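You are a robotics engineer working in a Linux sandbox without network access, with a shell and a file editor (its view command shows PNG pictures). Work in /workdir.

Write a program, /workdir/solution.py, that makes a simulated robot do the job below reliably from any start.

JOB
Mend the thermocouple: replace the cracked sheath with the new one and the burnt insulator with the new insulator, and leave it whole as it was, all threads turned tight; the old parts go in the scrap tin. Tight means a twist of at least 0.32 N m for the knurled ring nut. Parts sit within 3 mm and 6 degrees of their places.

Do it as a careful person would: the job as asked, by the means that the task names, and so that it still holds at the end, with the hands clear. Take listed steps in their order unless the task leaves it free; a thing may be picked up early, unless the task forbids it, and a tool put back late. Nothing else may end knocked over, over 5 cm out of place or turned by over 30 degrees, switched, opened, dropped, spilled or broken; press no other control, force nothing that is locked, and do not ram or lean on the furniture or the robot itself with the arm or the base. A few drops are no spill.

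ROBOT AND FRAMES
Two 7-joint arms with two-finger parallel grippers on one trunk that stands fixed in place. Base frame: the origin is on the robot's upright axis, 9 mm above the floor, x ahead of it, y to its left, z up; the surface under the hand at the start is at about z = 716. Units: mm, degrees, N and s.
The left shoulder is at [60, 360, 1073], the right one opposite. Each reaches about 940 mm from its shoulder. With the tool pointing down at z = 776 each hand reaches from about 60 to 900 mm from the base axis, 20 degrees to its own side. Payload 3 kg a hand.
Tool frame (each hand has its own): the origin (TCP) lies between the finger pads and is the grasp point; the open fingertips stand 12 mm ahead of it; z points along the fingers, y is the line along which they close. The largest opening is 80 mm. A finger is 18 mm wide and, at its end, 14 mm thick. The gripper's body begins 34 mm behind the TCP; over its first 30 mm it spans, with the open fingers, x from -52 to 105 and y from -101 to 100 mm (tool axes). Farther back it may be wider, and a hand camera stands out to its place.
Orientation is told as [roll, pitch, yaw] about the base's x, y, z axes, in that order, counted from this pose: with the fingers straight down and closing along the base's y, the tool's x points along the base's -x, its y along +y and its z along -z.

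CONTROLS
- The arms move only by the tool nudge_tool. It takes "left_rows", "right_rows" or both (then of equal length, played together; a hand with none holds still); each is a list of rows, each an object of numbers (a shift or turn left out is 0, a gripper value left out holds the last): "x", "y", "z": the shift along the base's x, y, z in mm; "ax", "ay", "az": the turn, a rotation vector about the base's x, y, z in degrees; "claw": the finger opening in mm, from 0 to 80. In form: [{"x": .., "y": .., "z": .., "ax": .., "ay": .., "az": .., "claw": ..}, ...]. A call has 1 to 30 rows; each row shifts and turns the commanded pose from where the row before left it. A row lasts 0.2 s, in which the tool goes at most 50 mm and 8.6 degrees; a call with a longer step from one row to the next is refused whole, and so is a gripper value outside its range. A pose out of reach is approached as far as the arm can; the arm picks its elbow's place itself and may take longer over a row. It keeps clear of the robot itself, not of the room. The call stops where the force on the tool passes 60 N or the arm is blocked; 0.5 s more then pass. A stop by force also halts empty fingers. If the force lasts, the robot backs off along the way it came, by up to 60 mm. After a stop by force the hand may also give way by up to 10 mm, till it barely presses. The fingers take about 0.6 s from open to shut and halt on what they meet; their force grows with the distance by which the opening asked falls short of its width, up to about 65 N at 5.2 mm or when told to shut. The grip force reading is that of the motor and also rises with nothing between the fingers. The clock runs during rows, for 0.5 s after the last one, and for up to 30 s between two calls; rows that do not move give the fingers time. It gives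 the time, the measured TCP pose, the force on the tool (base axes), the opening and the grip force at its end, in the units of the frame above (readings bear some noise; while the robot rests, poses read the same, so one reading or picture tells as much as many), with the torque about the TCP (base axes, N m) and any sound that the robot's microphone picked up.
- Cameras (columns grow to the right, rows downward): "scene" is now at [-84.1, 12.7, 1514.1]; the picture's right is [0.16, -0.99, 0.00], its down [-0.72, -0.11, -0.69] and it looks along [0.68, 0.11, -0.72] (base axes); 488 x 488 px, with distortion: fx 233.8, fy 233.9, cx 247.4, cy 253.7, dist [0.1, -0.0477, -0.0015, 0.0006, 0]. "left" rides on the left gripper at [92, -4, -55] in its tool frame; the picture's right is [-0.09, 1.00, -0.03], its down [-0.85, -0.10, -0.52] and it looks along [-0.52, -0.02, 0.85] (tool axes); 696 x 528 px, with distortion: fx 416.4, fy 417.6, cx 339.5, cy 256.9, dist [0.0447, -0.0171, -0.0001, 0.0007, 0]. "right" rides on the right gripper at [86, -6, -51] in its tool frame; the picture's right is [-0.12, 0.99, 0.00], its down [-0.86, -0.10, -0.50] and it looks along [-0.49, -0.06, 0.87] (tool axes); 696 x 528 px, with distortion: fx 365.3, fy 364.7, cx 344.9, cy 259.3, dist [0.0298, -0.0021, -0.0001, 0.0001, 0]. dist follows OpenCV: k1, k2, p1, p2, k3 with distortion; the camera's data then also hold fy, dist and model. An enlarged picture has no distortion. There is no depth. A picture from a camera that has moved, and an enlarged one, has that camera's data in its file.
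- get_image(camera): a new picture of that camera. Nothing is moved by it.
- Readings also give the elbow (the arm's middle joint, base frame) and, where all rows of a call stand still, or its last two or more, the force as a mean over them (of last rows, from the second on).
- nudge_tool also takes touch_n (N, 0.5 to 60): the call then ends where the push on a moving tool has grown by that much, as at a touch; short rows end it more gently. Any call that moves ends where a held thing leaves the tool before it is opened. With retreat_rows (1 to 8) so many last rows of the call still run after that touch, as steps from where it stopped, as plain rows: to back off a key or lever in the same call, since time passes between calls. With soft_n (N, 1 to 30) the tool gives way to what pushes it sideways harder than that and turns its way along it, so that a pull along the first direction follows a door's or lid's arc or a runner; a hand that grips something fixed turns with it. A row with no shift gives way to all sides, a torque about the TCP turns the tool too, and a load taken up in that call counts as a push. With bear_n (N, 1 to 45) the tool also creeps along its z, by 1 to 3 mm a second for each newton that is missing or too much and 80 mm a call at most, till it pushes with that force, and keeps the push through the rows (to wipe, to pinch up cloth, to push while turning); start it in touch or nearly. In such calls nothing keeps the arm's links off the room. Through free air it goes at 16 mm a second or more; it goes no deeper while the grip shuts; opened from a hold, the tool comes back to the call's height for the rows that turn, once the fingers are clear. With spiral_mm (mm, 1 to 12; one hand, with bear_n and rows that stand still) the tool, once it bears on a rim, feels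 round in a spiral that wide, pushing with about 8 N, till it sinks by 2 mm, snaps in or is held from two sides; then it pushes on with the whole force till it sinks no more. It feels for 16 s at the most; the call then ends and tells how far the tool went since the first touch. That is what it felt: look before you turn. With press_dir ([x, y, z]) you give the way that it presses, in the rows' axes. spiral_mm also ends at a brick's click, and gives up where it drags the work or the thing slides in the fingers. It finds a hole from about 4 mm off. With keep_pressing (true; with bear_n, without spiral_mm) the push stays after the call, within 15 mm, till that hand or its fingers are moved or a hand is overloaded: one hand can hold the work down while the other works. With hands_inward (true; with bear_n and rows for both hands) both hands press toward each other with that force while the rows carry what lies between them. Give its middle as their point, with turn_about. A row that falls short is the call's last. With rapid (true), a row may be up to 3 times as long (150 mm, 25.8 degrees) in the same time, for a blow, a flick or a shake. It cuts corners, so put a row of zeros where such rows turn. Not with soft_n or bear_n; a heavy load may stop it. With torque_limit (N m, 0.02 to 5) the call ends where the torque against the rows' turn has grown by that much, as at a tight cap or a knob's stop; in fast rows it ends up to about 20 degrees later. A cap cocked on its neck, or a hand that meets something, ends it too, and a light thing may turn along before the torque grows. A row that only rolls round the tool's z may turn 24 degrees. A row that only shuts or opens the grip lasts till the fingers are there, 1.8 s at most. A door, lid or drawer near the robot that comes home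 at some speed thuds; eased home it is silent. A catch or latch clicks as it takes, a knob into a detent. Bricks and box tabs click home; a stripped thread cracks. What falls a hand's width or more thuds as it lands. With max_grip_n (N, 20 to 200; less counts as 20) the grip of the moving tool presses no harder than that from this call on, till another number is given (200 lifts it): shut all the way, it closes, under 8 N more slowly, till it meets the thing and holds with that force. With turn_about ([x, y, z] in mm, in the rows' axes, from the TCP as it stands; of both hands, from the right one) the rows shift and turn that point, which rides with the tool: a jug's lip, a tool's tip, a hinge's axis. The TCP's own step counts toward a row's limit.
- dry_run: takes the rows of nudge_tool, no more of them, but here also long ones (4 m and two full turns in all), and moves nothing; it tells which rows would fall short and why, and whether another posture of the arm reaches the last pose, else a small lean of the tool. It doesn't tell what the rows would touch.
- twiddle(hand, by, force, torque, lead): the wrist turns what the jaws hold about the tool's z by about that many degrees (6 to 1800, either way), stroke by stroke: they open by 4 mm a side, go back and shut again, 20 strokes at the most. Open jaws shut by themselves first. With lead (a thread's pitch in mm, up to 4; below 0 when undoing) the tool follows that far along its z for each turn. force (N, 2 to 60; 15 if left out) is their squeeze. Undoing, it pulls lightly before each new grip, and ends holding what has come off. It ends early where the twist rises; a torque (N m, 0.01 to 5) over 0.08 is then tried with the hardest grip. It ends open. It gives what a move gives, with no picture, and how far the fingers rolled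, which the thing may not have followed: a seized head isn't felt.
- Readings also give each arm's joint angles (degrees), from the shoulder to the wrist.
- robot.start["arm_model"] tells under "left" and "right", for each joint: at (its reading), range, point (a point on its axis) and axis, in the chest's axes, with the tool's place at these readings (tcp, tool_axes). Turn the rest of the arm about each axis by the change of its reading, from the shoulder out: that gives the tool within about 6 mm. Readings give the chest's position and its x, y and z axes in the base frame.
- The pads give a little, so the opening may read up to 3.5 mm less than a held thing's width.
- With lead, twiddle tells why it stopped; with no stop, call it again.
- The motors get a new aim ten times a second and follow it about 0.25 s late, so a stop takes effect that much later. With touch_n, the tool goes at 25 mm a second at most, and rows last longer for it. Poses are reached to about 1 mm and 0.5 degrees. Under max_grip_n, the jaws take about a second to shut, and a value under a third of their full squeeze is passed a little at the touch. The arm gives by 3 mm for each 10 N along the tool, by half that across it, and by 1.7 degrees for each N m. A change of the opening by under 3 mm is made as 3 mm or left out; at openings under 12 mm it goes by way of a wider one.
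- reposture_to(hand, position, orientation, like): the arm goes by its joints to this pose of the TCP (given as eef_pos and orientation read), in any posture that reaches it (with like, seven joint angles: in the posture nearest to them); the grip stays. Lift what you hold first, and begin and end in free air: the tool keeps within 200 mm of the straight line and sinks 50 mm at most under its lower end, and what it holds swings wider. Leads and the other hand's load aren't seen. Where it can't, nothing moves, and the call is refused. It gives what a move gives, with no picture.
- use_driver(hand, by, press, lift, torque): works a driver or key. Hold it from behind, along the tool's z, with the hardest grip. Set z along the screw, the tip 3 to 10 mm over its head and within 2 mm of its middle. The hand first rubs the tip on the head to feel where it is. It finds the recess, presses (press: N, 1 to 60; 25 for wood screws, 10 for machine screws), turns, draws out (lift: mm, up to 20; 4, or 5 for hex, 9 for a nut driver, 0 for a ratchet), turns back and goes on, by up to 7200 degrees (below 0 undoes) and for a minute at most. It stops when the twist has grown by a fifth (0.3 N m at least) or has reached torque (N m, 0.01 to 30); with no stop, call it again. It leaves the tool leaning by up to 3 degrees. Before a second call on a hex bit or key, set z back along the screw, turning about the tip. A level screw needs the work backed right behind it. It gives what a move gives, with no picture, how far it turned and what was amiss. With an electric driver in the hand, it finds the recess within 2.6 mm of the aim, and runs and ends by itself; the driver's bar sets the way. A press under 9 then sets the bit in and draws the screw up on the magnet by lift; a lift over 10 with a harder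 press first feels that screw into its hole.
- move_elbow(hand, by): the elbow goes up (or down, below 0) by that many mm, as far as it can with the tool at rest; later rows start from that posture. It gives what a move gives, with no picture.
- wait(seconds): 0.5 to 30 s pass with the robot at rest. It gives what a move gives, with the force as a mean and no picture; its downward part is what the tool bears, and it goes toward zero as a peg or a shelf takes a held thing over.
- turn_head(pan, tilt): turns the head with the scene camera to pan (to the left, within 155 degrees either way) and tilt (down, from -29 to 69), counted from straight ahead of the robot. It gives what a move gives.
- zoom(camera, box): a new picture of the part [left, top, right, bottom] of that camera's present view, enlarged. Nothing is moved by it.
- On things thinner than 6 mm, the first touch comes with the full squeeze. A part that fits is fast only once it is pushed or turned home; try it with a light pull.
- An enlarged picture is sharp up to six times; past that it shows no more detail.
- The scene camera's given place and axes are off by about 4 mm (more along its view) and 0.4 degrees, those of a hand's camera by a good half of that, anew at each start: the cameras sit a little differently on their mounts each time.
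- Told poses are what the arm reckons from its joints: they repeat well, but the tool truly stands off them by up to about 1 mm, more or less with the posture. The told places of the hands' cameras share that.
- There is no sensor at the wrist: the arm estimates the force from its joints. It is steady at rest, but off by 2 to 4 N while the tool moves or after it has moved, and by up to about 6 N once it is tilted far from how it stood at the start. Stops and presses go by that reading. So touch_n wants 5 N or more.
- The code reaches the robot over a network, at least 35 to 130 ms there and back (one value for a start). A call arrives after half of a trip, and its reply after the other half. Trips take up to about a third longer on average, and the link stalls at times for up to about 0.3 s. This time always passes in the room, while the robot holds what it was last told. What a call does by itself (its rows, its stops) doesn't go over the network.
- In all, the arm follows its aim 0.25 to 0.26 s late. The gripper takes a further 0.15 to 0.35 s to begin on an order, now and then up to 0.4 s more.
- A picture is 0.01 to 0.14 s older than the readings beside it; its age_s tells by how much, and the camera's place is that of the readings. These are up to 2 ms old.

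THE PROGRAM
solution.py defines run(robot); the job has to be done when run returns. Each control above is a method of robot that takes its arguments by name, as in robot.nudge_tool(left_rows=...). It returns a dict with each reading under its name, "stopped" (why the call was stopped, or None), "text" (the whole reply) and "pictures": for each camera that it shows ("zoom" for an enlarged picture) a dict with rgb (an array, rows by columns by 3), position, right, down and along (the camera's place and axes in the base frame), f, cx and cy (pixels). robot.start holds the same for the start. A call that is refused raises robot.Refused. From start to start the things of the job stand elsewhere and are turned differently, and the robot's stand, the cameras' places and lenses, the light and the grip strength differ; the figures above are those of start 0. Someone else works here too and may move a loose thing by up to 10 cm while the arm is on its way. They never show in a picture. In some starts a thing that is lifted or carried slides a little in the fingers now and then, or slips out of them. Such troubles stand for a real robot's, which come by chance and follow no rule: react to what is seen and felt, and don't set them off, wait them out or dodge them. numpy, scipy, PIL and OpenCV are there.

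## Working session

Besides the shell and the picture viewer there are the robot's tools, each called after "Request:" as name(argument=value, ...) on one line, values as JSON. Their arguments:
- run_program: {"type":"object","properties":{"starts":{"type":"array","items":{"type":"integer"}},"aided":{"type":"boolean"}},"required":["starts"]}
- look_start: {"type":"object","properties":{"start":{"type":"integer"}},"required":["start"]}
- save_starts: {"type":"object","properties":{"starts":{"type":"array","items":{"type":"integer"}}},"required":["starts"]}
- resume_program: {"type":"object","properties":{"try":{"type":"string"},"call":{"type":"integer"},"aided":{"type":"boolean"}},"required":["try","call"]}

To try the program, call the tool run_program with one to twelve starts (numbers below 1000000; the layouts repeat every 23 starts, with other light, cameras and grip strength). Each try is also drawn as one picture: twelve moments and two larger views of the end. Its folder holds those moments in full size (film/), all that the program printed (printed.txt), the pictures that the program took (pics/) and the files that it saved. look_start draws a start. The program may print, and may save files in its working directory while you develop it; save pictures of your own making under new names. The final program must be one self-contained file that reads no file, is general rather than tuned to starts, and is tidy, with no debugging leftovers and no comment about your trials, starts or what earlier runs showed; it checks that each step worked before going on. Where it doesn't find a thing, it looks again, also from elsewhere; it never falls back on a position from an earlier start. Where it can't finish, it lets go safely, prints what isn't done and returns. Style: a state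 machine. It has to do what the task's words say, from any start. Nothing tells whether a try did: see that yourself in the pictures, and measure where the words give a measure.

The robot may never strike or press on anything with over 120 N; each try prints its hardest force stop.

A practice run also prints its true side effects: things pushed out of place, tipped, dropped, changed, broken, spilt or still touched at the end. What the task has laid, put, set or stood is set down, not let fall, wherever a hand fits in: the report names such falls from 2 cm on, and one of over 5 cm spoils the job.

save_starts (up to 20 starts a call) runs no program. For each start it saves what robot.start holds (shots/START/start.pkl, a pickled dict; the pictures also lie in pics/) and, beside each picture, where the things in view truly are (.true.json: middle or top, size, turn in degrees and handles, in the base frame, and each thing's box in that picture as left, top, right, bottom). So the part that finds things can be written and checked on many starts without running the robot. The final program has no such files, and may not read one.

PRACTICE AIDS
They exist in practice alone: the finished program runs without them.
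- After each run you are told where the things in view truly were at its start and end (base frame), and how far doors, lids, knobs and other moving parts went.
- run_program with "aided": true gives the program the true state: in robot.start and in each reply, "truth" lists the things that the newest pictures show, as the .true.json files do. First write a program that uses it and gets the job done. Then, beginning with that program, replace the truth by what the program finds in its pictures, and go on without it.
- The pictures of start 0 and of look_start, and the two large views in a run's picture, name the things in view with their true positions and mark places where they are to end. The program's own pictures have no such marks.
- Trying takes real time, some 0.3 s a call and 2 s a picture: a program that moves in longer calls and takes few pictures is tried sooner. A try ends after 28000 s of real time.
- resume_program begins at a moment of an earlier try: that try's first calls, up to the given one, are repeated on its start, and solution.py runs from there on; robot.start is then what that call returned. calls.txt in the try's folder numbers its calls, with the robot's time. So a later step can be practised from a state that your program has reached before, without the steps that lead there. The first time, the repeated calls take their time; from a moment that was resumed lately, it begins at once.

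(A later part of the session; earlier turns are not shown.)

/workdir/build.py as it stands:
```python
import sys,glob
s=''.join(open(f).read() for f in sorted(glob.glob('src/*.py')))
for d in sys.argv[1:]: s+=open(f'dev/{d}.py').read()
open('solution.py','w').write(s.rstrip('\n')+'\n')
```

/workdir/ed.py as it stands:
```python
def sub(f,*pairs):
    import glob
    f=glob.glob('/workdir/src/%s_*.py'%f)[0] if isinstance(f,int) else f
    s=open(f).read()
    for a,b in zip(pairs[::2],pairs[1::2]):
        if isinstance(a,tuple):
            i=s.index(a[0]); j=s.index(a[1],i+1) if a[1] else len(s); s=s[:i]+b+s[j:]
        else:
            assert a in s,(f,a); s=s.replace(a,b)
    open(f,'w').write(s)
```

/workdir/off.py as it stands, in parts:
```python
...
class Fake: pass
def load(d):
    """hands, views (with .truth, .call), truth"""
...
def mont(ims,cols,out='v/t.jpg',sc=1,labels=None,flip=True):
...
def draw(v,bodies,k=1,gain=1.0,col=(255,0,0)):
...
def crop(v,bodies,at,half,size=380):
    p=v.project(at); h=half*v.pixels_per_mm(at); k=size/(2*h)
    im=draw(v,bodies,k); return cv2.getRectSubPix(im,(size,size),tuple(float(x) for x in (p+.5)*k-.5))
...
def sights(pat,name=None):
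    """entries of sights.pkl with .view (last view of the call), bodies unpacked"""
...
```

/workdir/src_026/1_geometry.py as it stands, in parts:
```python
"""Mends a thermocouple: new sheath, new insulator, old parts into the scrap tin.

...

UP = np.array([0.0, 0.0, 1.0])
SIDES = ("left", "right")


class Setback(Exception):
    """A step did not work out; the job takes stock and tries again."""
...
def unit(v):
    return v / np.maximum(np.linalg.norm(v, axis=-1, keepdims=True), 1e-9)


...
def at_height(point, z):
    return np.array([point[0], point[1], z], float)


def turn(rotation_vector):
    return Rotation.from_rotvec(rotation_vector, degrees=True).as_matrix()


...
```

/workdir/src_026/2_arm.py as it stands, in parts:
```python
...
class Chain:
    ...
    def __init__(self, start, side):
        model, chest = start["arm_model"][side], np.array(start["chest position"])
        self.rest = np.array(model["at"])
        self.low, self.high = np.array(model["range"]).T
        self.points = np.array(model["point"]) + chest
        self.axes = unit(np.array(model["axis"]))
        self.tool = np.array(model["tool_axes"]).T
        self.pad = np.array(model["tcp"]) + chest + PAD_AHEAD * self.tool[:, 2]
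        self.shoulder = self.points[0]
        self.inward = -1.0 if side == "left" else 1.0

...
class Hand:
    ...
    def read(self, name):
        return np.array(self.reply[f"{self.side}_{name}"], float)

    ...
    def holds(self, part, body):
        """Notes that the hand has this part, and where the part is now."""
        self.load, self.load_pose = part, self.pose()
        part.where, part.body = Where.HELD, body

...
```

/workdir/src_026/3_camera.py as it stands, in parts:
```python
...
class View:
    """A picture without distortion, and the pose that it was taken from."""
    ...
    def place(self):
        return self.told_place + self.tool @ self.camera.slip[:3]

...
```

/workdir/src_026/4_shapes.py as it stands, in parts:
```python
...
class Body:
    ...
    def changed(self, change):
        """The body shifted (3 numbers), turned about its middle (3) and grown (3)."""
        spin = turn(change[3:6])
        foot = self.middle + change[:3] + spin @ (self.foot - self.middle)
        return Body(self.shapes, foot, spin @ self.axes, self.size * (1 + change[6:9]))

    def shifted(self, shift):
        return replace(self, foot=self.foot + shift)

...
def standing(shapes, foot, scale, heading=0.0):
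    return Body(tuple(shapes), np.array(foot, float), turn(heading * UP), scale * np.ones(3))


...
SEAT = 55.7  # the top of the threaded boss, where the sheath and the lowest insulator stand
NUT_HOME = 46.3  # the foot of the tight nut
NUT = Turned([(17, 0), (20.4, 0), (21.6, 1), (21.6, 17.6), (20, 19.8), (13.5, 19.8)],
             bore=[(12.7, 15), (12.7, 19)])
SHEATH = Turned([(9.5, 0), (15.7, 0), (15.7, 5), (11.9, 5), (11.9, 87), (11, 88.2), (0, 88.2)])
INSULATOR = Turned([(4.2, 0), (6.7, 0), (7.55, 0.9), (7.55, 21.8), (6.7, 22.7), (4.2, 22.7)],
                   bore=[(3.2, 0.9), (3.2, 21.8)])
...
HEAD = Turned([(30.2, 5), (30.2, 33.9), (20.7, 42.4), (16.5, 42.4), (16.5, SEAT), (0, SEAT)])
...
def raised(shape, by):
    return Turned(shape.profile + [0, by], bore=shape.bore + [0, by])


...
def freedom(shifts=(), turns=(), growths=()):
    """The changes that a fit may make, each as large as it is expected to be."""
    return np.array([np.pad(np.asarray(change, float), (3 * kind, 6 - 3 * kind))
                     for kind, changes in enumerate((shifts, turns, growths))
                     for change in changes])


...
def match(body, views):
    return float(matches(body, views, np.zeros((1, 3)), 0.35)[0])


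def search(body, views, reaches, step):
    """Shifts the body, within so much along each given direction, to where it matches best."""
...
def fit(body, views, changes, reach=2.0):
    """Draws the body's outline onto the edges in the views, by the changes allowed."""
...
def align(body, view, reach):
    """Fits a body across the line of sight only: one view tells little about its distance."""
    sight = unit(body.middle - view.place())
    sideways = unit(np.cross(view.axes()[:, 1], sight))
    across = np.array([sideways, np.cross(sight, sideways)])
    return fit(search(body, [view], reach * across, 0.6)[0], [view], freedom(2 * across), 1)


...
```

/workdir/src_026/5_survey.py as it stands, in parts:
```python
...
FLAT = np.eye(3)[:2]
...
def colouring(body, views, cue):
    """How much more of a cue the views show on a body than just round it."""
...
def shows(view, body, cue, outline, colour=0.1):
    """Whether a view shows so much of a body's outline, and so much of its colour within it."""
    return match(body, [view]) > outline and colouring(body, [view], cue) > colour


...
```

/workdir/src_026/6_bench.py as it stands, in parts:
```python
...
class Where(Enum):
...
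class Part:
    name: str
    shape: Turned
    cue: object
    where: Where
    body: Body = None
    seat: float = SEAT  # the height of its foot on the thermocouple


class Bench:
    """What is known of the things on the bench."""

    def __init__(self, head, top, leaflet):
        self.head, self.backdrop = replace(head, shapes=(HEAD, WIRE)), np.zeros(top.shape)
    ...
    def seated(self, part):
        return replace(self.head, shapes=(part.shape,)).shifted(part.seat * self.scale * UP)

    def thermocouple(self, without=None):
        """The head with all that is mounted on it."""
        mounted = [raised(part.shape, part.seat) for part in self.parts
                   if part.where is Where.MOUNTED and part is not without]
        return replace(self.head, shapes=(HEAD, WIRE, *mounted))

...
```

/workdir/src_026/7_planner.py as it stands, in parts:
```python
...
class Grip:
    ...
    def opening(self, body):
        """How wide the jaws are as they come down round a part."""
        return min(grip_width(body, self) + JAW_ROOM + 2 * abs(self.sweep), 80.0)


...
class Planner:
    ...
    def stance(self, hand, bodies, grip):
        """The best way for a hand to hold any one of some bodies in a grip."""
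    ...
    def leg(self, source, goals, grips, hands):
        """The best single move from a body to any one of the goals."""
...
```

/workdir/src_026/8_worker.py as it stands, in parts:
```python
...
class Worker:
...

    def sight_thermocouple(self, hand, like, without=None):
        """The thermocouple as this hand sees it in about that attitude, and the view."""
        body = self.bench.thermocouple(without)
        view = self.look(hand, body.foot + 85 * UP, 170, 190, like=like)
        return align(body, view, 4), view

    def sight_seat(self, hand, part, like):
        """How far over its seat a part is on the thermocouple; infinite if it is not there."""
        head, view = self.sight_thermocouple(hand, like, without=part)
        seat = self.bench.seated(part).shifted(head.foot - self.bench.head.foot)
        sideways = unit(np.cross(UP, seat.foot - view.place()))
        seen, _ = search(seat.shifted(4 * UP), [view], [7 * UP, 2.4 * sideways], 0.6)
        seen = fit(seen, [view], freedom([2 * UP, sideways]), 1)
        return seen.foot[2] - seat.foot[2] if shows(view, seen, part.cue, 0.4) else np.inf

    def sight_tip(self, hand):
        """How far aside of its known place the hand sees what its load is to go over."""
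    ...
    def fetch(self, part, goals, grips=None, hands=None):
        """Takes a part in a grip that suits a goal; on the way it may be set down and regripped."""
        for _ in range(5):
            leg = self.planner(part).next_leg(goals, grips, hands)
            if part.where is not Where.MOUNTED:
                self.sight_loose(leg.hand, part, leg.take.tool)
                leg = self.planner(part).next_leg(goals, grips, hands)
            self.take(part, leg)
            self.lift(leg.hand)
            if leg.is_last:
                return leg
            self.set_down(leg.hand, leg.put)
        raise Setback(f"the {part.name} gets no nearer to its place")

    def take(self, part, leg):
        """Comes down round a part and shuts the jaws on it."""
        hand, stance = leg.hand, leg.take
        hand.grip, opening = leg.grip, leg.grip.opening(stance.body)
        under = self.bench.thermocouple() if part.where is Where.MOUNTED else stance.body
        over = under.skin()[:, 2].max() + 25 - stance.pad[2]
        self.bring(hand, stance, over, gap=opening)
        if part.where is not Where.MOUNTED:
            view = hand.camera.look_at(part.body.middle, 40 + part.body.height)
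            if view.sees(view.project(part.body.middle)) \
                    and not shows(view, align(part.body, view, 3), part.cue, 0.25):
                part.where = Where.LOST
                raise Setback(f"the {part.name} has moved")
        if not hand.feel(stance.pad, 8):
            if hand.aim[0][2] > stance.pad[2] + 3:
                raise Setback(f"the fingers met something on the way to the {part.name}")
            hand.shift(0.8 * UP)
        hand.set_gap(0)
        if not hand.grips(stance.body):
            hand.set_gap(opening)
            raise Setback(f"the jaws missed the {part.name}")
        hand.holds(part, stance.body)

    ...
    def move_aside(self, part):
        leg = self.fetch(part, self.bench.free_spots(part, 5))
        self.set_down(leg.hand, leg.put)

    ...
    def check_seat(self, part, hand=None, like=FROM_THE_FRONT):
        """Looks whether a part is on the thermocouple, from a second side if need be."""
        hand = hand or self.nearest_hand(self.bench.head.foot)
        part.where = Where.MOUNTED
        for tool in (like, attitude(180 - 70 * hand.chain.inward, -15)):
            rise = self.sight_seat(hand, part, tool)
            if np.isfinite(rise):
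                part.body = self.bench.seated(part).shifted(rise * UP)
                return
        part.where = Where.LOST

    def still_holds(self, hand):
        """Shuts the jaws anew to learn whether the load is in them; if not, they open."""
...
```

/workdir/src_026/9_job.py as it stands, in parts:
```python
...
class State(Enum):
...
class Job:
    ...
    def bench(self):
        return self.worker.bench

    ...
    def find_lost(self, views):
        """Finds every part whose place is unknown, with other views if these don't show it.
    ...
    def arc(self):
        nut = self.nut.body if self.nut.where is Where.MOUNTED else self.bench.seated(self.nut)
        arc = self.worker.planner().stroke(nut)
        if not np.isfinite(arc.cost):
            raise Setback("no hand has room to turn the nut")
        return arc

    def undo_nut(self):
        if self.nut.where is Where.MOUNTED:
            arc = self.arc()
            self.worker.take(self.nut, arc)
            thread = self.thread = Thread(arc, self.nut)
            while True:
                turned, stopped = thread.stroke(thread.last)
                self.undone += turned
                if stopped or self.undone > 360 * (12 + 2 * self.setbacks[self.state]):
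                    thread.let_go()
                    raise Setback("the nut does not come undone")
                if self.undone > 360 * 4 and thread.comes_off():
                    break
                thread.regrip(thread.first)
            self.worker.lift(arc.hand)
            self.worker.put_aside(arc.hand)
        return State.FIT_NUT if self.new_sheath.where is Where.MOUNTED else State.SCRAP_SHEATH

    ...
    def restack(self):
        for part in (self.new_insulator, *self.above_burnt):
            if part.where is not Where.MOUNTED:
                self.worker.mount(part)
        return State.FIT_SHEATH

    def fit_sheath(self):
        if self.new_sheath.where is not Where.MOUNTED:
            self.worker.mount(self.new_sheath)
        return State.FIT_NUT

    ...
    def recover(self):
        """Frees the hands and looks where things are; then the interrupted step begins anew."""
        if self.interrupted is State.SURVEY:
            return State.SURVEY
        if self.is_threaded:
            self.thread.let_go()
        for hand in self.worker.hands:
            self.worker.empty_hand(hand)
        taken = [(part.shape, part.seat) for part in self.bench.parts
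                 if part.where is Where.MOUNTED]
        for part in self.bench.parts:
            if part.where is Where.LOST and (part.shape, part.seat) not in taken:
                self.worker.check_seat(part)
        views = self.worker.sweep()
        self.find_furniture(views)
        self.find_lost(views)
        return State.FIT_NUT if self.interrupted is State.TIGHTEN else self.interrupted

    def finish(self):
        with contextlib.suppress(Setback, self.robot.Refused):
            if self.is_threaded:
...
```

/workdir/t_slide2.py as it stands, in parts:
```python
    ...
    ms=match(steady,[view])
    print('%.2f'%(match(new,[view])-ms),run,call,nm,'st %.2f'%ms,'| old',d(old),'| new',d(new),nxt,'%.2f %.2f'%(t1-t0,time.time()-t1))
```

```bash
cd /workdir && cat >> src/4_shapes.py <<'EOF'


def hanging_over(seat, room, view):
    """Where a body is that may have stuck askew, up to so far over its seat."""
    sideways = unit(np.cross(UP, seat.foot - view.place()))
    ahead, half = np.cross(sideways, UP), room / 2 * UP
    ways = [search(seat.changed(np.pad(tilt * ahead, 3)).shifted(half), [view],
                   [half, 9 * sideways], 0.9) for tilt in range(-12, 13, 3)]
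    best = max(ways, key=lambda found: found[1])[0]
    return fit(best, [view], freedom([2 * UP, sideways], [2 * ahead, 3 * sideways]), 1)
EOF
cat > t_hang.py <<'EOF'
from off import *
import json
def view_from(f):
    j=json.load(open(f[:-4]+'.json')); j['rgb']=cv2.imread(f)[...,::-1]
    cam=Fake(); cam.slip=np.zeros(6); cam.hand=Fake(); cam.hand.gap=lambda:60.
    A=np.column_stack([j[k] for k in('right','down','along')])
    cam.hand.pose=lambda:(np.array(j['position'])+A@[0,3000,300.],np.eye(3))
    return View(j,cam)
ims=[]
for n in (474,478,482,485,556,558,623,625):
    v=view_from('runs/026_start312/pics/%d_zoom.png'%n)
    head=standing([HEAD],(791,111,728.5),1.0); head=align(head,v,6)
    seat=replace(head,shapes=(SHEATH,)).shifted(SEAT*UP)
    t=time.time(); b=hanging_over(seat,77,v)
    print(n,head.foot,b.foot-seat.foot,'%.1f'%b.tilt,'%.2f %.2f'%(match(b,[v]),colouring(b,[v],white)),'%.1fs'%(time.time()-t))
    ims.append(draw(v,[b]))
mont(ims[:4],2,'v/t.jpg',0.8)
EOF
./py t_hang.py
```

```text
474 [791.17 110.45 728.83] [-2.24 -1.29 45.5 ] 4.1 0.29 0.07 0.2s
478 [791.36 110.2  728.07] [-0.22  1.17 44.08] 1.7 0.28 0.57 0.2s
482 [791.21 110.36 728.64] [-0.82  0.49 36.7 ] 7.8 0.33 0.32 0.2s
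485 [791.38 110.16 728.05] [-0.31  1.32 47.17] 1.7 0.28 0.57 0.1s
556 [791.11 110.03 728.57] [-1.13  1.28 42.27] 7.9 0.28 0.30 0.1s
558 [791.46 110.37 728.2 ] [ 0.11  1.02 40.62] 2.9 0.32 0.59 0.1s
623 [791.13 110.23 728.59] [-0.81  1.38 43.28] 7.8 0.31 0.32 0.2s
625 [791.39 110.44 728.23] [ 0.17  1.01 40.47] 2.9 0.32 0.58 0.2s
```

View /workdir/v/t.jpg

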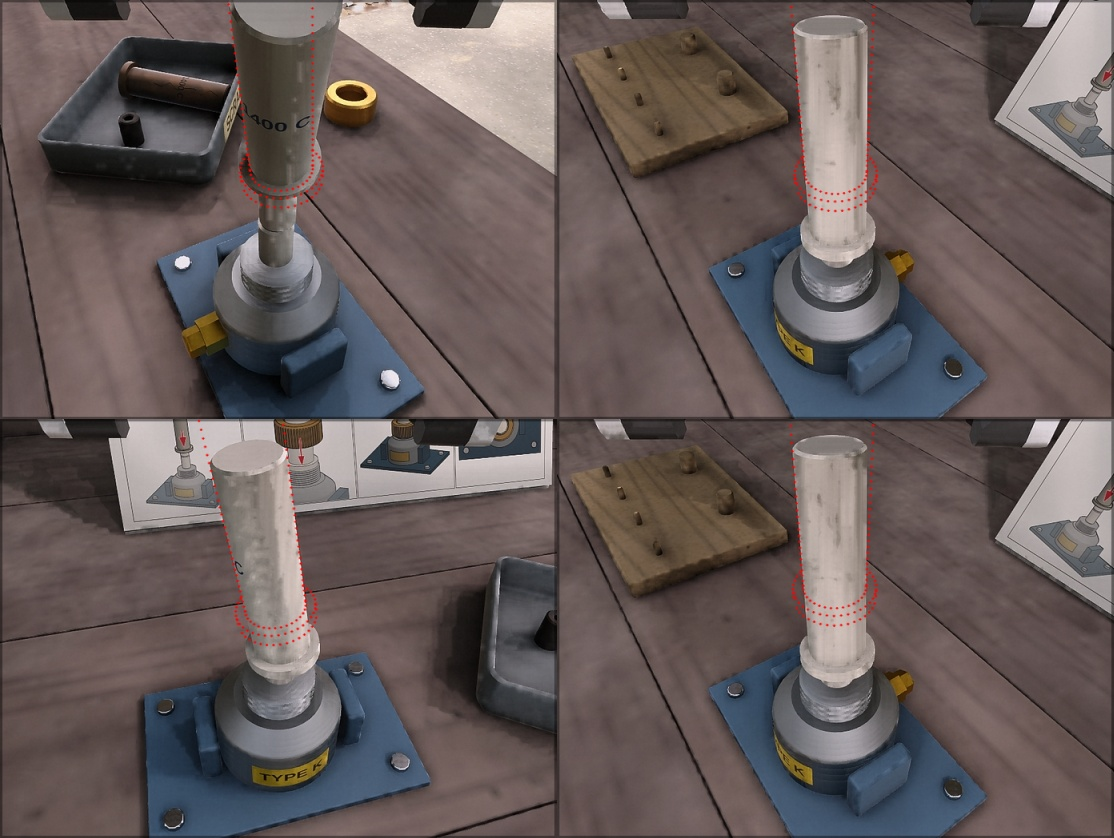

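```bash
cd /workdir && python - <<'EOF'
s=open('src/4_shapes.py').read()
s=s[:s.index('def hanging_over')]+'''def hanging_over(seat, room, view):
    """Where a body is that may have stuck askew, up to so far over its seat."""
    sideways, ways = unit(np.cross(UP, seat.foot - view.place())), []
    for rise, *tilt in itertools.product(np.arange(8, room, 8), *[range(-10, 11, 5)] * 2):
        way = replace(seat, foot=seat.foot + rise * UP, axes=turn(at_height(tilt, 0)))
        ways.append(search(way, [view], [4.5 * UP, 4.5 * sideways], 1.1))
    best = max(ways, key=lambda found: found[1])[0]
    return fit(best, [view], freedom([*2 * FLAT, 2 * UP], 3 * FLAT))
'''
open('src/4_shapes.py','w').write(s)
EOF
grep -n "^FLAT\|^ON_BENCH" src/*.py; ./py t_hang.py
```

```text
src/5_survey.py:9:FLAT = np.eye(3)[:2]
src/5_survey.py:10:ON_BENCH = freedom(3 * FLAT, [3 * UP])
474 [791.17 110.45 728.83] [-2.08 -3.88 50.3 ] 19.9 0.50 0.06 0.5s
478 [791.36 110.2  728.07] [-0.35 -2.23 16.21] 6.8 0.58 0.82 0.5s
482 [791.21 110.36 728.64] [ 1.42 -2.16 14.18] 7.7 0.47 0.32 0.5s
485 [791.38 110.16 728.05] [-0.61 -3.22 17.2 ] 8.4 0.66 0.82 0.5s
556 [791.11 110.03 728.57] [-1.04 -2.12 16.29] 7.8 0.59 0.35 0.5s
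558 [791.46 110.37 728.2 ] [-0.43 -2.39 16.57] 6.7 0.62 0.83 0.5s
623 [791.13 110.23 728.59] [-1.02 -2.25 15.71] 8.8 0.50 0.37 0.5s
625 [791.39 110.44 728.23] [-0.38 -2.43 16.61] 6.8 0.61 0.81 0.5s
```

View /workdir/v/t.jpg

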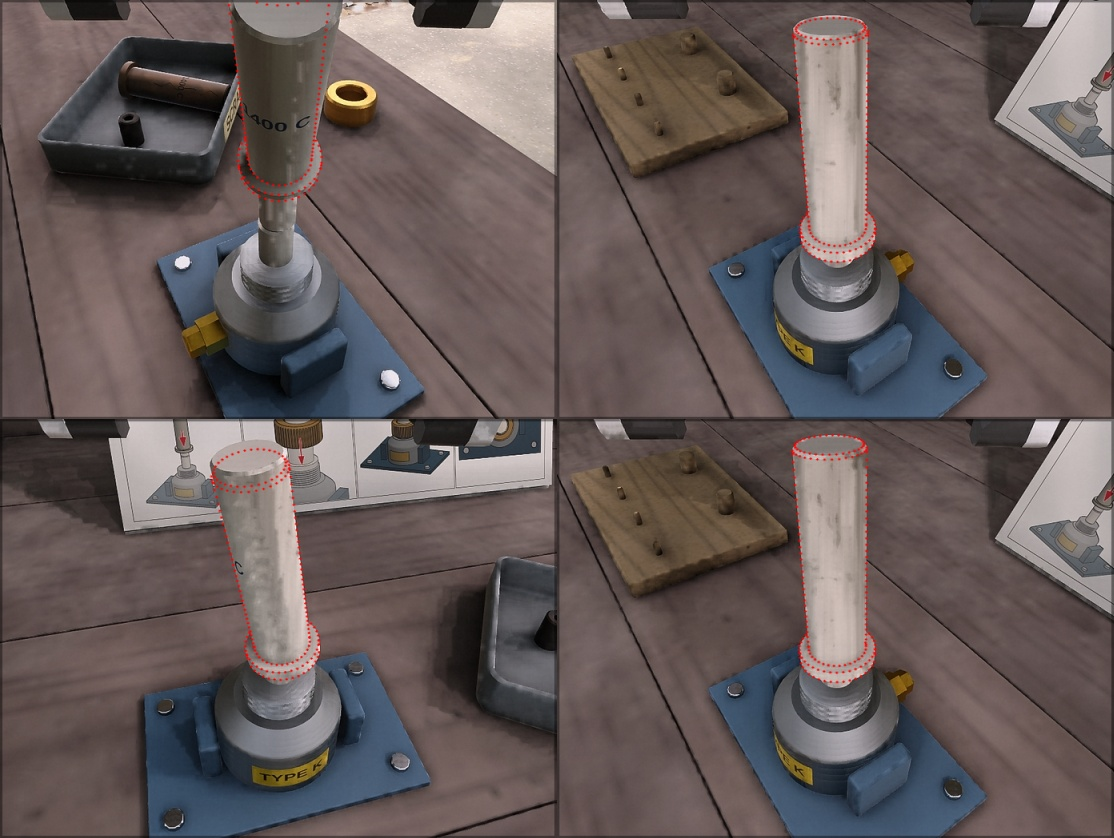

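```bash
cd /workdir && cat > t_hang2.py <<'EOF'
from off import *
R=collections.defaultdict(list)
for o in sights(['024*','025*'][int(sys.argv[1])],'sight_thermocouple'):
    v=o.view; head=align(o.head,v,4); s=head.size[0]
    kinds=[round(x.radius) for x in head.shapes[2:]]
    has_sheath=16 in kinds; has_nut=22 in kinds; n=kinds.count(8)
    tests=[]
    if has_sheath and not has_nut: tests=[('nut',NUT,brass,NUT_HOME)]
    elif not has_sheath:
        if n==3: tests=[('new sheath',SHEATH,white,SEAT),('old sheath',SHEATH,brown,SEAT)]
        else: tests=[('ins',INSULATOR,white,SEAT+n*22.7),('burnt',INSULATOR,black,SEAT+n*22.7)]
        tests+=[('nut2',NUT,brass,NUT_HOME)]
    for name,shape,cue,at in tests:
        seat=replace(head,shapes=(shape,)).shifted(at*s*UP)
        b=hanging_over(seat,head.height-at*s,v)
        R[name].append((round(match(b,[v]),2),round(float(colouring(b,[v],cue)),2)))
for k,x in R.items(): print(k,len(x),sorted(x)[::-1][:6])
EOF
./par t_hang2.py
```

```text
new sheath 24 [(0.28, 0.2), (0.25, 0.16), (0.24, 0.06), (0.23, 0.2), (0.23, 0.03), (0.22, 0.37)]
old sheath 24 [(0.28, -0.03), (0.25, 0.05), (0.24, -0.05), (0.23, 0.2), (0.23, -0.03), (0.22, 0.01)]
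nut2 40 [(0.27, -0.05), (0.24, -0.01), (0.23, -0.04), (0.22, -0.0), (0.21, 0.0), (0.2, 0.01)]
ins 16 [(0.43, -0.09), (0.28, 0.03), (0.22, -0.04), (0.21, -0.05), (0.2, 0.17), (0.2, -0.04)]
burnt 16 [(0.43, 0.43), (0.28, -0.06), (0.22, 0.22), (0.21, 0.41), (0.2, 0.22), (0.2, 0.12)]
nut 12 [(0.26, 0.0), (0.24, 0.0), (0.23, -0.0), (0.21, 0.07), (0.21, -0.0), (0.21, -0.0)]
new sheath 20 [(0.29, 0.02), (0.26, 0.05), (0.24, 0.18), (0.24, -0.03), (0.23, -0.09), (0.22, 0.3)]
old sheath 20 [(0.29, -0.13), (0.26, 0.03), (0.24, -0.03), (0.24, -0.15), (0.23, 0.01), (0.22, 0.03)]
nut2 28 [(0.29, 0.0), (0.27, -0.04), (0.26, -0.11), (0.22, -0.0), (0.22, -0.02), (0.2, -0.02)]
ins 8 [(0.47, -0.08), (0.37, -0.1), (0.32, 0.0), (0.21, -0.05), (0.19, -0.13), (0.17, -0.05)]
burnt 8 [(0.47, 0.41), (0.37, 0.44), (0.32, 0.37), (0.21, 0.38), (0.19, 0.26), (0.17, 0.4)]
nut 11 [(0.26, 0.01), (0.26, -0.0), (0.23, 0.02), (0.22, 0.0), (0.22, -0.0), (0.21, -0.02)]
```

```bash
cd /workdir && cat > t_hang3.py <<'EOF'
from off import *
ims=[];L=[]
for o in sights('02[145]*','sight_thermocouple'):
    kinds=[round(x.radius) for x in o.head.shapes[2:]]; n=kinds.count(8)
    if 16 in kinds or n==3: continue
    v=o.view; head=align(o.head,v,4); s=head.size[0]; at=SEAT+n*22.7
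    seat=replace(head,shapes=(INSULATOR,)).shifted(at*s*UP)
    b=hanging_over(seat,head.height-at*s,v); m=match(b,[v])
    if m>0.31: ims.append(crop(v,[b],b.middle,45,300)); L.append('%s %.2f rise %.0f'%(o.run,m,b.foot[2]-seat.foot[2]))
mont(ims[:8],4,'v/t.jpg',1,L); print(L)
EOF
./py t_hang3.py
```

```text
['024/110 0.43 rise 19', '025/110 0.47 rise 21', '025/200 0.32 rise 37', '025/202 0.37 rise 19']
```

View /workdir/v/t.jpg

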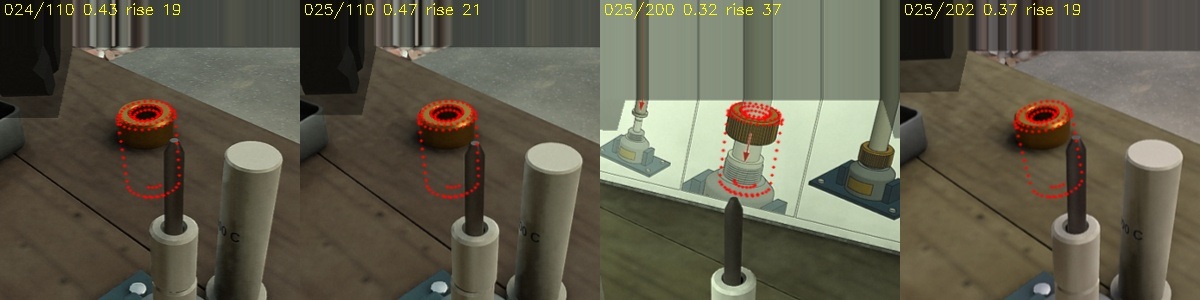

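```bash
cd /workdir && python - <<'EOF'
from ed import sub
sub(5,'FLAT = np.eye(3)[:2]\n','')
sub(1,'UP = np.array([0.0, 0.0, 1.0])\n','UP = np.array([0.0, 0.0, 1.0])\nFLAT = np.eye(3)[:2]\n')
sub(6,'''    seat: float = SEAT  # the height of its foot on the thermocouple
''','''    seat: float = SEAT  # the height of its foot on the thermocouple
    hang: float = 0.0  # how far over that it has stuck

    @property
    def is_seated(self):
        return self.where is Where.MOUNTED and not self.hang
''')
sub(6,'raised(part.shape, part.seat) for part','raised(part.shape, part.seat + part.hang) for part')
sub(2,'part.where, part.body = Where.HELD, body','part.where, part.body, part.hang = Where.HELD, body, 0.0')
sub(8,'''        seen = fit(seen, [view], freedom([2 * UP, sideways]), 1)
''','''        seen = fit(seen, [view], freedom([2 * UP, sideways]), 1)
        if part.shape is not INSULATOR and not shows(view, seen, part.cue, 0.4):
            seen = hanging_over(seat, head.foot[2] + head.height - seat.foot[2], view)
''')
sub(8,'''        hand.grip, opening = leg.grip, leg.grip.opening(stance.body)
''','''        hand.grip, opening = leg.grip, 80.0 if part.hang else leg.grip.opening(stance.body)
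''')
sub(8,'''        if part.where is not Where.MOUNTED:
            raise Setback(f"the {part.name} is not on its seat")''','''        if not part.is_seated:
            raise Setback(f"the {part.name} is not on its seat")''')
sub(8,'''                part.body = self.bench.seated(part).shifted(rise * UP)
                return
        part.where = Where.LOST
''','''                part.body = self.bench.seated(part).shifted(rise * UP)
                part.hang = rise if rise > 10 else 0.0
                return
        part.where, part.hang = Where.LOST, 0.0
''')
sub(9,'''        for part in (self.new_insulator, *self.above_burnt):
            if part.where is not Where.MOUNTED:''','''        for part in (self.new_insulator, *self.above_burnt):
            if not part.is_seated:''')
sub(9,'''        if self.new_sheath.where is not Where.MOUNTED:
            self.worker.mount''','''        if not self.new_sheath.is_seated:
            self.worker.mount''')
sub(9,'''        if self.nut.where is Where.MOUNTED:
            self.worker.take(self.nut, replace''','''        if self.nut.is_seated:
            self.worker.take(self.nut, replace''')
sub(9,'''        nut = self.nut.body if self.nut.where is Where.MOUNTED else self.bench.seated(self.nut)
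''','''        nut = self.nut.body if self.nut.is_seated else self.bench.seated(self.nut)
''')
sub(9,'''    def undo_nut(self):
        if self.nut.where is Where.MOUNTED:
''','''    def undo_nut(self):
        if self.nut.hang:
            self.worker.move_aside(self.nut)
        elif self.nut.is_seated:
''')
sub(9,'''        taken = [(part.shape, part.seat) for part in self.bench.parts
                 if part.where is Where.MOUNTED]
        for part in self.bench.parts:
            if part.where is Where.LOST and (part.shape, part.seat) not in taken:''','''        taken = [(part.shape, part.seat) for part in self.bench.parts if part.is_seated]
        for part in self.bench.parts:
            if (part.hang or part.where is Where.LOST) and (part.shape, part.seat) not in taken:''')
EOF
python build.py rec keep log; python - <<'EOF'
import glob,re
r=[]
for f in glob.glob('/workdir/runs/02[145]*/log.txt'):
    for l in open(f):
        m=re.search(r'sight_seat\(\w+, <([a-z ]+) .*-> (\S+)  m\[(.*)\]',l)
        if m: r.append((m.group(1),float(m.group(2)),m.group(3)))
import collections
for k in set(x[0] for x in r):
    v=sorted(x[1] for x in r if x[0]==k); print(k,len(v),v[:3],v[-5:], sorted(x[2] for x in r if x[0]==k)[:4])
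EOF
```

```text
new sheath 34 [-2.04, -1.47, -1.22] [2.13, inf, inf, inf, inf] ["'0.10'", "'0.11'", "'0.43', '10.62'", "'0.45', '10.66'"]
new insulator 37 [-0.24, -0.15, 0.01] [inf, inf, inf, inf, inf] ["'0.08'", "'0.09'", "'0.09'", "'0.12'"]
sound insulator 29 [-0.32, 0.06, 0.11] [1.53, inf, inf, inf, inf] ["'0.09'", "'0.11'", "'0.11'", "'0.12'"]
cracked sheath 2 [inf, inf] [inf, inf] ["'0.08'", "'0.10'"]
ring nut 36 [-1.16, -0.8, -0.7] [5.41, inf, inf, inf, inf] ["'0.12'", "'0.14'", "'0.15'", "'0.19'"]
```

```bash
cd /workdir && cp src_026/9_job.py src/9_job.py && python - <<'EOF'
from ed import sub
sub(9,'''        taken = [(part.shape, part.seat) for part in self.bench.parts
                 if part.where is Where.MOUNTED]
        for part in self.bench.parts:
            if part.where is Where.LOST and (part.shape, part.seat) not in taken:''','''        taken = [(part.shape, part.seat) for part in self.bench.parts if part.is_seated]
        for part in self.bench.parts:
            if (part.hang or part.where is Where.LOST) and (part.shape, part.seat) not in taken:''')
sub(9,'''        self.find_lost(views)
        return State.FIT_NUT if self.interrupted''','''        self.find_lost(views)
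        for part in self.bench.parts:
            if part.hang:
                self.worker.move_aside(part)
        return State.FIT_NUT if self.interrupted''')
EOF
diff -r src_026 src; python build.py rec keep log; cat dev/shove.py; cat lg sb
```

```text
diff -r src_026/1_geometry.py src/1_geometry.py
23a24
> FLAT = np.eye(3)[:2]
diff -r src_026/2_arm.py src/2_arm.py
136c136
<         part.where, part.body = Where.HELD, body
---
>         part.where, part.body, part.hang = Where.HELD, body, 0.0
diff -r src_026/4_shapes.py src/4_shapes.py
313a314,323
> 
> 
> def hanging_over(seat, room, view):
>     """Where a body is that may have stuck askew, up to so far over its seat."""
>     sideways, ways = unit(np.cross(UP, seat.foot - view.place())), []
>     for rise, *tilt in itertools.product(np.arange(8, room, 8), *[range(-10, 11, 5)] * 2):
>         way = replace(seat, foot=seat.foot + rise * UP, axes=turn(at_height(tilt, 0)))
>         ways.append(search(way, [view], [4.5 * UP, 4.5 * sideways], 1.1))
>     best = max(ways, key=lambda found: found[1])[0]
>     return fit(best, [view], freedom([*2 * FLAT, 2 * UP], 3 * FLAT))
diff -r src_026/5_survey.py src/5_survey.py
9d8
< FLAT = np.eye(3)[:2]
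diff -r src_026/6_bench.py src/6_bench.py
20a21,25
>     hang: float = 0.0  # how far over that it has stuck
> 
>     @property
>     def is_seated(self):
>         return self.where is Where.MOUNTED and not self.hang
51c56
<         mounted = [raised(part.shape, part.seat) for part in self.parts
---
>         mounted = [raised(part.shape, part.seat + part.hang) for part in self.parts
diff -r src_026/8_worker.py src/8_worker.py
82a83,84
>         if part.shape is not INSULATOR and not shows(view, seen, part.cue, 0.4):
>             seen = hanging_over(seat, head.foot[2] + head.height - seat.foot[2], view)
163c165
<         hand.grip, opening = leg.grip, leg.grip.opening(stance.body)
---
>         hand.grip, opening = leg.grip, 80.0 if part.hang else leg.grip.opening(stance.body)
287c289
<         if part.where is not Where.MOUNTED:
---
>         if not part.is_seated:
297a300
>                 part.hang = rise if rise > 10 else 0.0
299c302
<         part.where = Where.LOST
---
>         part.where, part.hang = Where.LOST, 0.0
diff -r src_026/9_job.py src/9_job.py
262,263c262
<         taken = [(part.shape, part.seat) for part in self.bench.parts
<                  if part.where is Where.MOUNTED]
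---
>         taken = [(part.shape, part.seat) for part in self.bench.parts if part.is_seated]
265c264
<             if part.where is Where.LOST and (part.shape, part.seat) not in taken:
---
>             if (part.hang or part.where is Where.LOST) and (part.shape, part.seat) not in taken:
269a269,271
>         for part in self.bench.parts:
>             if part.hang:
>                 self.worker.move_aside(part)

def _shove(self):
    w = self.worker
    for part in (self.new_insulator, self.new_sheath):
        lying = part.body.tilt > 45
        if part.shape is SHEATH and not lying: continue
        wanted = [(45, 0, 13), (-45, 0, -20), (30, 0, 28), (-45, 0, 0)] if part.shape is SHEATH else [(None, 21, -13), (70, 21, -20), (-50, 0, 13), (90, -21, -13), (0, 21, 28), (60, 0, 0)] if lying else [(0, 27, -20), (0, -27, -13), (0, 27, 28), (0, -27, -28)]
        for skew, sweep, lean in wanted:
            try:
                w.sight_loose(w.nearest_hand(part.body.foot), part, FROM_THE_FRONT, 30)
                pl = w.planner(part); base = 0 if part.body.tilt < 45 else 92 if part.shape is SHEATH else 90
                grips = [g for g in grips_for(part.shape) if g.shoves and skew in (None, g.skew) and abs(g.sweep) == abs(sweep) and (skew is None or g.sweep == sweep) and g.lean == base + lean]
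                for stop, poses in pl.stopovers():
                    leg = pl.leg(part.body, poses, grips, w.hands)
                    if leg.cost < 30: break
                print('SHOVE', part.name, skew, sweep, lean, _fmt(leg))
                if np.isfinite(leg.cost):
                    w.take(part, leg); w.lift(leg.hand); leg.hand.camera.look_at(leg.hand.aim[0], 130); w.set_down(leg.hand, leg.put); print('NOTED', _fmt(part.body))
            except Setback as e:
                print('Setback', e); self.interrupted = State.CLEAR_WAY; self.recover()
        w.sight_loose(w.nearest_hand(part.body.foot), part, FROM_THE_FRONT, 30)
    return State.DONE
Job.clear_way = _shove
#!/bin/bash
# lg run first last [width] : log lines between two call numbers
awk -v a=$2 -v b=$3 '{if(match($0,/#[0-9]+/)) n=substr($0,RSTART+1,RLENGTH-1)+0; if(n>=a&&n<=b) print}' runs/$1/log.txt | sed 's/  */ /g; s/\. / /g; s/\.\]/]/g; s/\[ /[/g; s/ m\[\]//; s/ -> None//; s/'"'"'//g; s/ tilt 0.0@0//g; s/ [0-9.]*s$//' | cut -c1-${4:-190}
#!/bin/bash
# sb run-prefix : setbacks with call numbers
for d in runs/$1*; do echo "--- $d"; awk '{if(match($0,/#[0-9]+/)) n=substr($0,RSTART,RLENGTH); if($0~/Setback|END|Traceback|REFUSED|Error/) print n,$0}' $d/log.txt | sed 's/Setback while //' | cut -c1-170; done
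```

Request:
run_program(starts=[312,400,401,402,403,404,405,406,407,408])

```text
start 312: the program ran to its end; ended at 1376 s after 709 calls; force stops 1, the hardest at 60 N; side effects: none; picture: runs/037_start312/film.png
truly, at the start (base frame, mm): insulator middle [751.0, 233.0, 740.0], turned 13.0 degrees; sheath middle [679.0, 360.0, 786.0], turned -172.0 degrees; knurled ring nut middle [791.0, 111.0, 785.0], turned -76.0 degrees; cracked sheath middle [791.0, 111.0, 829.0], turned -76.0 degrees; scrap tin top [834.0, -98.0, 732.0], turned -112.0 degrees
truly, at the end (base frame, mm): sheath middle [792.0, 111.0, 829.0], turned 97.0 degrees; knurled ring nut middle [791.0, 111.0, 785.0], turned 102.0 degrees; cracked sheath middle [815.0, -114.0, 745.0], turned 59.0 degrees; burnt insulator middle [840.0, -71.0, 743.0], turned -16.0 degrees; scrap tin top [834.0, -98.0, 732.0], turned -112.0 degrees
DONE 1

start 400: the program ran to its end; ended at 1219 s after 675 calls; force stops 0; side effects: none; picture: runs/037_start400/film.png
truly, at the start (base frame, mm): insulator middle [832.0, 186.0, 733.0], turned -54.0 degrees; sheath middle [647.0, 190.0, 765.0], turned 87.0 degrees; knurled ring nut middle [766.0, 7.0, 777.0], turned -90.0 degrees; cracked sheath middle [766.0, 7.0, 820.0], turned -90.0 degrees; scrap tin top [671.0, -180.0, 726.0], turned -35.0 degrees; scrap tin middle [671.0, -180.0, 739.0], turned -35.0 degrees; peg board middle [702.0, 300.0, 737.0], turned -124.0 degrees
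truly, at the end (base frame, mm): sheath middle [767.0, 7.0, 820.0], turned -17.0 degrees; knurled ring nut middle [766.0, 7.0, 777.0], turned -105.0 degrees; cracked sheath middle [683.0, -189.0, 739.0], turned 60.0 degrees; burnt insulator middle [644.0, -145.0, 737.0], turned 46.0 degrees; scrap tin top [671.0, -180.0, 726.0], turned -35.0 degrees
DONE 0

start 401: the program ran to its end; ended at 1276 s after 664 calls; force stops 0; side effects: none; picture: runs/037_start401/film.png
truly, at the start (base frame, mm): insulator middle [697.0, -27.0, 730.0], turned -147.0 degrees; sheath middle [771.0, 290.0, 778.0], turned 172.0 degrees; knurled ring nut middle [772.0, -74.0, 777.0], turned -95.0 degrees; cracked sheath middle [772.0, -74.0, 821.0], turned -95.0 degrees; scrap tin top [789.0, -369.0, 723.0], turned -96.0 degrees; peg board middle [789.0, 252.0, 734.0], turned -93.0 degrees
truly, at the end (base frame, mm): sheath middle [771.0, -75.0, 821.0], turned -143.0 degrees; knurled ring nut middle [772.0, -74.0, 777.0], turned 57.0 degrees; cracked sheath middle [792.0, -388.0, 737.0], turned 2.0 degrees; burnt insulator middle [808.0, -328.0, 734.0], turned -5.0 degrees; scrap tin top [789.0, -369.0, 723.0], turned -96.0 degrees
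DONE 0

start 402: the program ran to its end; ended at 1137 s after 564 calls; force stops 0; side effects: none; picture: runs/037_start402/film.png
truly, at the start (base frame, mm): insulator middle [699.0, 245.0, 730.0], turned 105.0 degrees; sheath middle [683.0, 187.0, 763.0], turned -1.0 degrees; knurled ring nut middle [750.0, 70.0, 775.0], turned -92.0 degrees; cracked sheath middle [750.0, 70.0, 819.0], turned -92.0 degrees; scrap tin top [814.0, -193.0, 723.0], turned -57.0 degrees; scrap tin middle [814.0, -193.0, 736.0], turned -57.0 degrees; peg board middle [743.0, 365.0, 734.0], turned -87.0 degrees
truly, at the end (base frame, mm): sheath middle [751.0, 69.0, 819.0], turned -32.0 degrees; knurled ring nut middle [750.0, 70.0, 775.0], turned 3.0 degrees; cracked sheath middle [830.0, -215.0, 737.0], turned 119.0 degrees; burnt insulator middle [799.0, -169.0, 735.0], turned -121.0 degrees; scrap tin top [814.0, -193.0, 723.0], turned -57.0 degrees
DONE 1

start 403: the program ran to its end; ended at 1125 s after 569 calls; force stops 1, the hardest at 60 N; side effects: none; picture: runs/037_start403/film.png
truly, at the start (base frame, mm): insulator middle [824.0, 246.0, 755.0], turned -16.0 degrees; sheath middle [857.0, 77.0, 775.0], turned -177.0 degrees; knurled ring nut middle [763.0, -87.0, 788.0], turned -90.0 degrees; cracked sheath middle [763.0, -87.0, 833.0], turned -90.0 degrees; scrap tin top [798.0, -362.0, 733.0], turned -81.0 degrees; scrap tin middle [798.0, -362.0, 746.0], turned -81.0 degrees; peg board middle [728.0, 270.0, 745.0], turned -50.0 degrees
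truly, at the end (base frame, mm): sheath middle [763.0, -86.0, 833.0], turned 178.0 degrees; knurled ring nut middle [763.0, -87.0, 788.0], turned 15.0 degrees; cracked sheath middle [800.0, -346.0, 747.0], turned -52.0 degrees; burnt insulator middle [805.0, -409.0, 745.0], turned 165.0 degrees; scrap tin top [798.0, -362.0, 733.0], turned -81.0 degrees
DONE 0

start 404: the program ran to its end; ended at 1340 s after 680 calls; force stops 0; side effects: none; picture: runs/037_start404/film.png
truly, at the start (base frame, mm): insulator middle [751.0, 234.0, 740.0], turned 13.0 degrees; sheath middle [678.0, 360.0, 786.0], turned -172.0 degrees; knurled ring nut middle [791.0, 111.0, 785.0], turned -76.0 degrees; cracked sheath middle [791.0, 111.0, 829.0], turned -76.0 degrees; scrap tin top [834.0, -98.0, 732.0], turned -112.0 degrees; peg board middle [732.0, 372.0, 743.0], turned -76.0 degrees
truly, at the end (base frame, mm): sheath middle [791.0, 110.0, 829.0], turned 130.0 degrees; knurled ring nut middle [791.0, 111.0, 785.0], turned 177.0 degrees; cracked sheath middle [844.0, -82.0, 745.0], turned 165.0 degrees; burnt insulator middle [818.0, -139.0, 743.0], turned -16.0 degrees; scrap tin top [834.0, -98.0, 732.0], turned -112.0 degrees
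DONE 0

start 405: the program ran to its end; ended at 1093 s after 580 calls; force stops 0; side effects: none; picture: runs/037_start405/film.png
truly, at the start (base frame, mm): insulator middle [625.0, 131.0, 727.0], turned 9.0 degrees; sheath middle [632.0, 272.0, 775.0], turned -162.0 degrees; knurled ring nut middle [755.0, -23.0, 774.0], turned -92.0 degrees; cracked sheath middle [755.0, -23.0, 820.0], turned -92.0 degrees; scrap tin top [693.0, -242.0, 720.0], turned -52.0 degrees; peg board middle [709.0, 271.0, 731.0], turned -155.0 degrees
truly, at the end (base frame, mm): sheath middle [755.0, -22.0, 820.0], turned 107.0 degrees; knurled ring nut middle [755.0, -23.0, 774.0], turned -37.0 degrees; cracked sheath middle [704.0, -262.0, 734.0], turned -157.0 degrees; burnt insulator middle [664.0, -203.0, 732.0], turned 57.0 degrees; scrap tin top [693.0, -242.0, 720.0], turned -52.0 degrees
DONE 0

start 406: the program ran to its end; ended at 980 s after 529 calls; force stops 0; side effects: none; picture: runs/037_start406/film.png
truly, at the start (base frame, mm): insulator middle [753.0, 153.0, 734.0], turned 11.0 degrees; sheath middle [687.0, 0.0, 768.0], turned 118.0 degrees; knurled ring nut middle [760.0, 35.0, 780.0], turned -83.0 degrees; cracked sheath middle [760.0, 35.0, 826.0], turned -83.0 degrees; scrap tin top [791.0, -255.0, 726.0], turned -110.0 degrees; peg board middle [675.0, 295.0, 737.0], turned -79.0 degrees
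truly, at the end (base frame, mm): sheath middle [761.0, 35.0, 826.0], turned 43.0 degrees; knurled ring nut middle [760.0, 35.0, 780.0], turned -5.0 degrees; cracked sheath middle [796.0, -235.0, 740.0], turned 164.0 degrees; burnt insulator middle [777.0, -297.0, 737.0], turned -158.0 degrees; scrap tin top [791.0, -255.0, 726.0], turned -110.0 degrees
DONE 0

start 407: the program ran to its end; ended at 918 s after 436 calls; force stops 0; side effects: none; picture: runs/037_start407/film.png
truly, at the start (base frame, mm): insulator middle [536.0, 390.0, 739.0], turned 72.0 degrees; sheath middle [722.0, 239.0, 774.0], turned -153.0 degrees; knurled ring nut middle [735.0, 138.0, 787.0], turned -80.0 degrees; cracked sheath middle [735.0, 138.0, 832.0], turned -80.0 degrees; scrap tin top [698.0, -68.0, 731.0], turned -116.0 degrees; peg board middle [654.0, 428.0, 743.0], turned -105.0 degrees; scrap tin middle [698.0, -68.0, 743.0], turned -116.0 degrees
truly, at the end (base frame, mm): sheath middle [735.0, 137.0, 832.0], turned 177.0 degrees; knurled ring nut middle [735.0, 138.0, 787.0], turned 34.0 degrees; cracked sheath middle [691.0, -86.0, 745.0], turned -30.0 degrees; burnt insulator middle [720.0, -25.0, 743.0], turned 40.0 degrees; scrap tin top [698.0, -68.0, 731.0], turned -116.0 degrees
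DONE 0

start 408: the program ran to its end; ended at 1156 s after 596 calls; force stops 0; side effects: none; picture: runs/037_start408/film.png
truly, at the start (base frame, mm): insulator middle [685.0, 130.0, 732.0], turned 164.0 degrees; sheath middle [755.0, 247.0, 764.0], turned 31.0 degrees; knurled ring nut middle [791.0, 127.0, 776.0], turned -82.0 degrees; cracked sheath middle [791.0, 127.0, 820.0], turned -82.0 degrees; scrap tin top [761.0, -102.0, 724.0], turned -89.0 degrees; peg board middle [727.0, 414.0, 735.0], turned -52.0 degrees; scrap tin middle [761.0, -102.0, 735.0], turned -89.0 degrees
truly, at the end (base frame, mm): sheath middle [790.0, 127.0, 820.0], turned 1.0 degrees; knurled ring nut middle [791.0, 127.0, 776.0], turned -175.0 degrees; cracked sheath middle [760.0, -80.0, 738.0], turned 90.0 degrees; burnt insulator middle [762.0, -151.0, 735.0], turned 172.0 degrees; scrap tin top [761.0, -102.0, 724.0], turned -89.0 degrees
DONE 0
```

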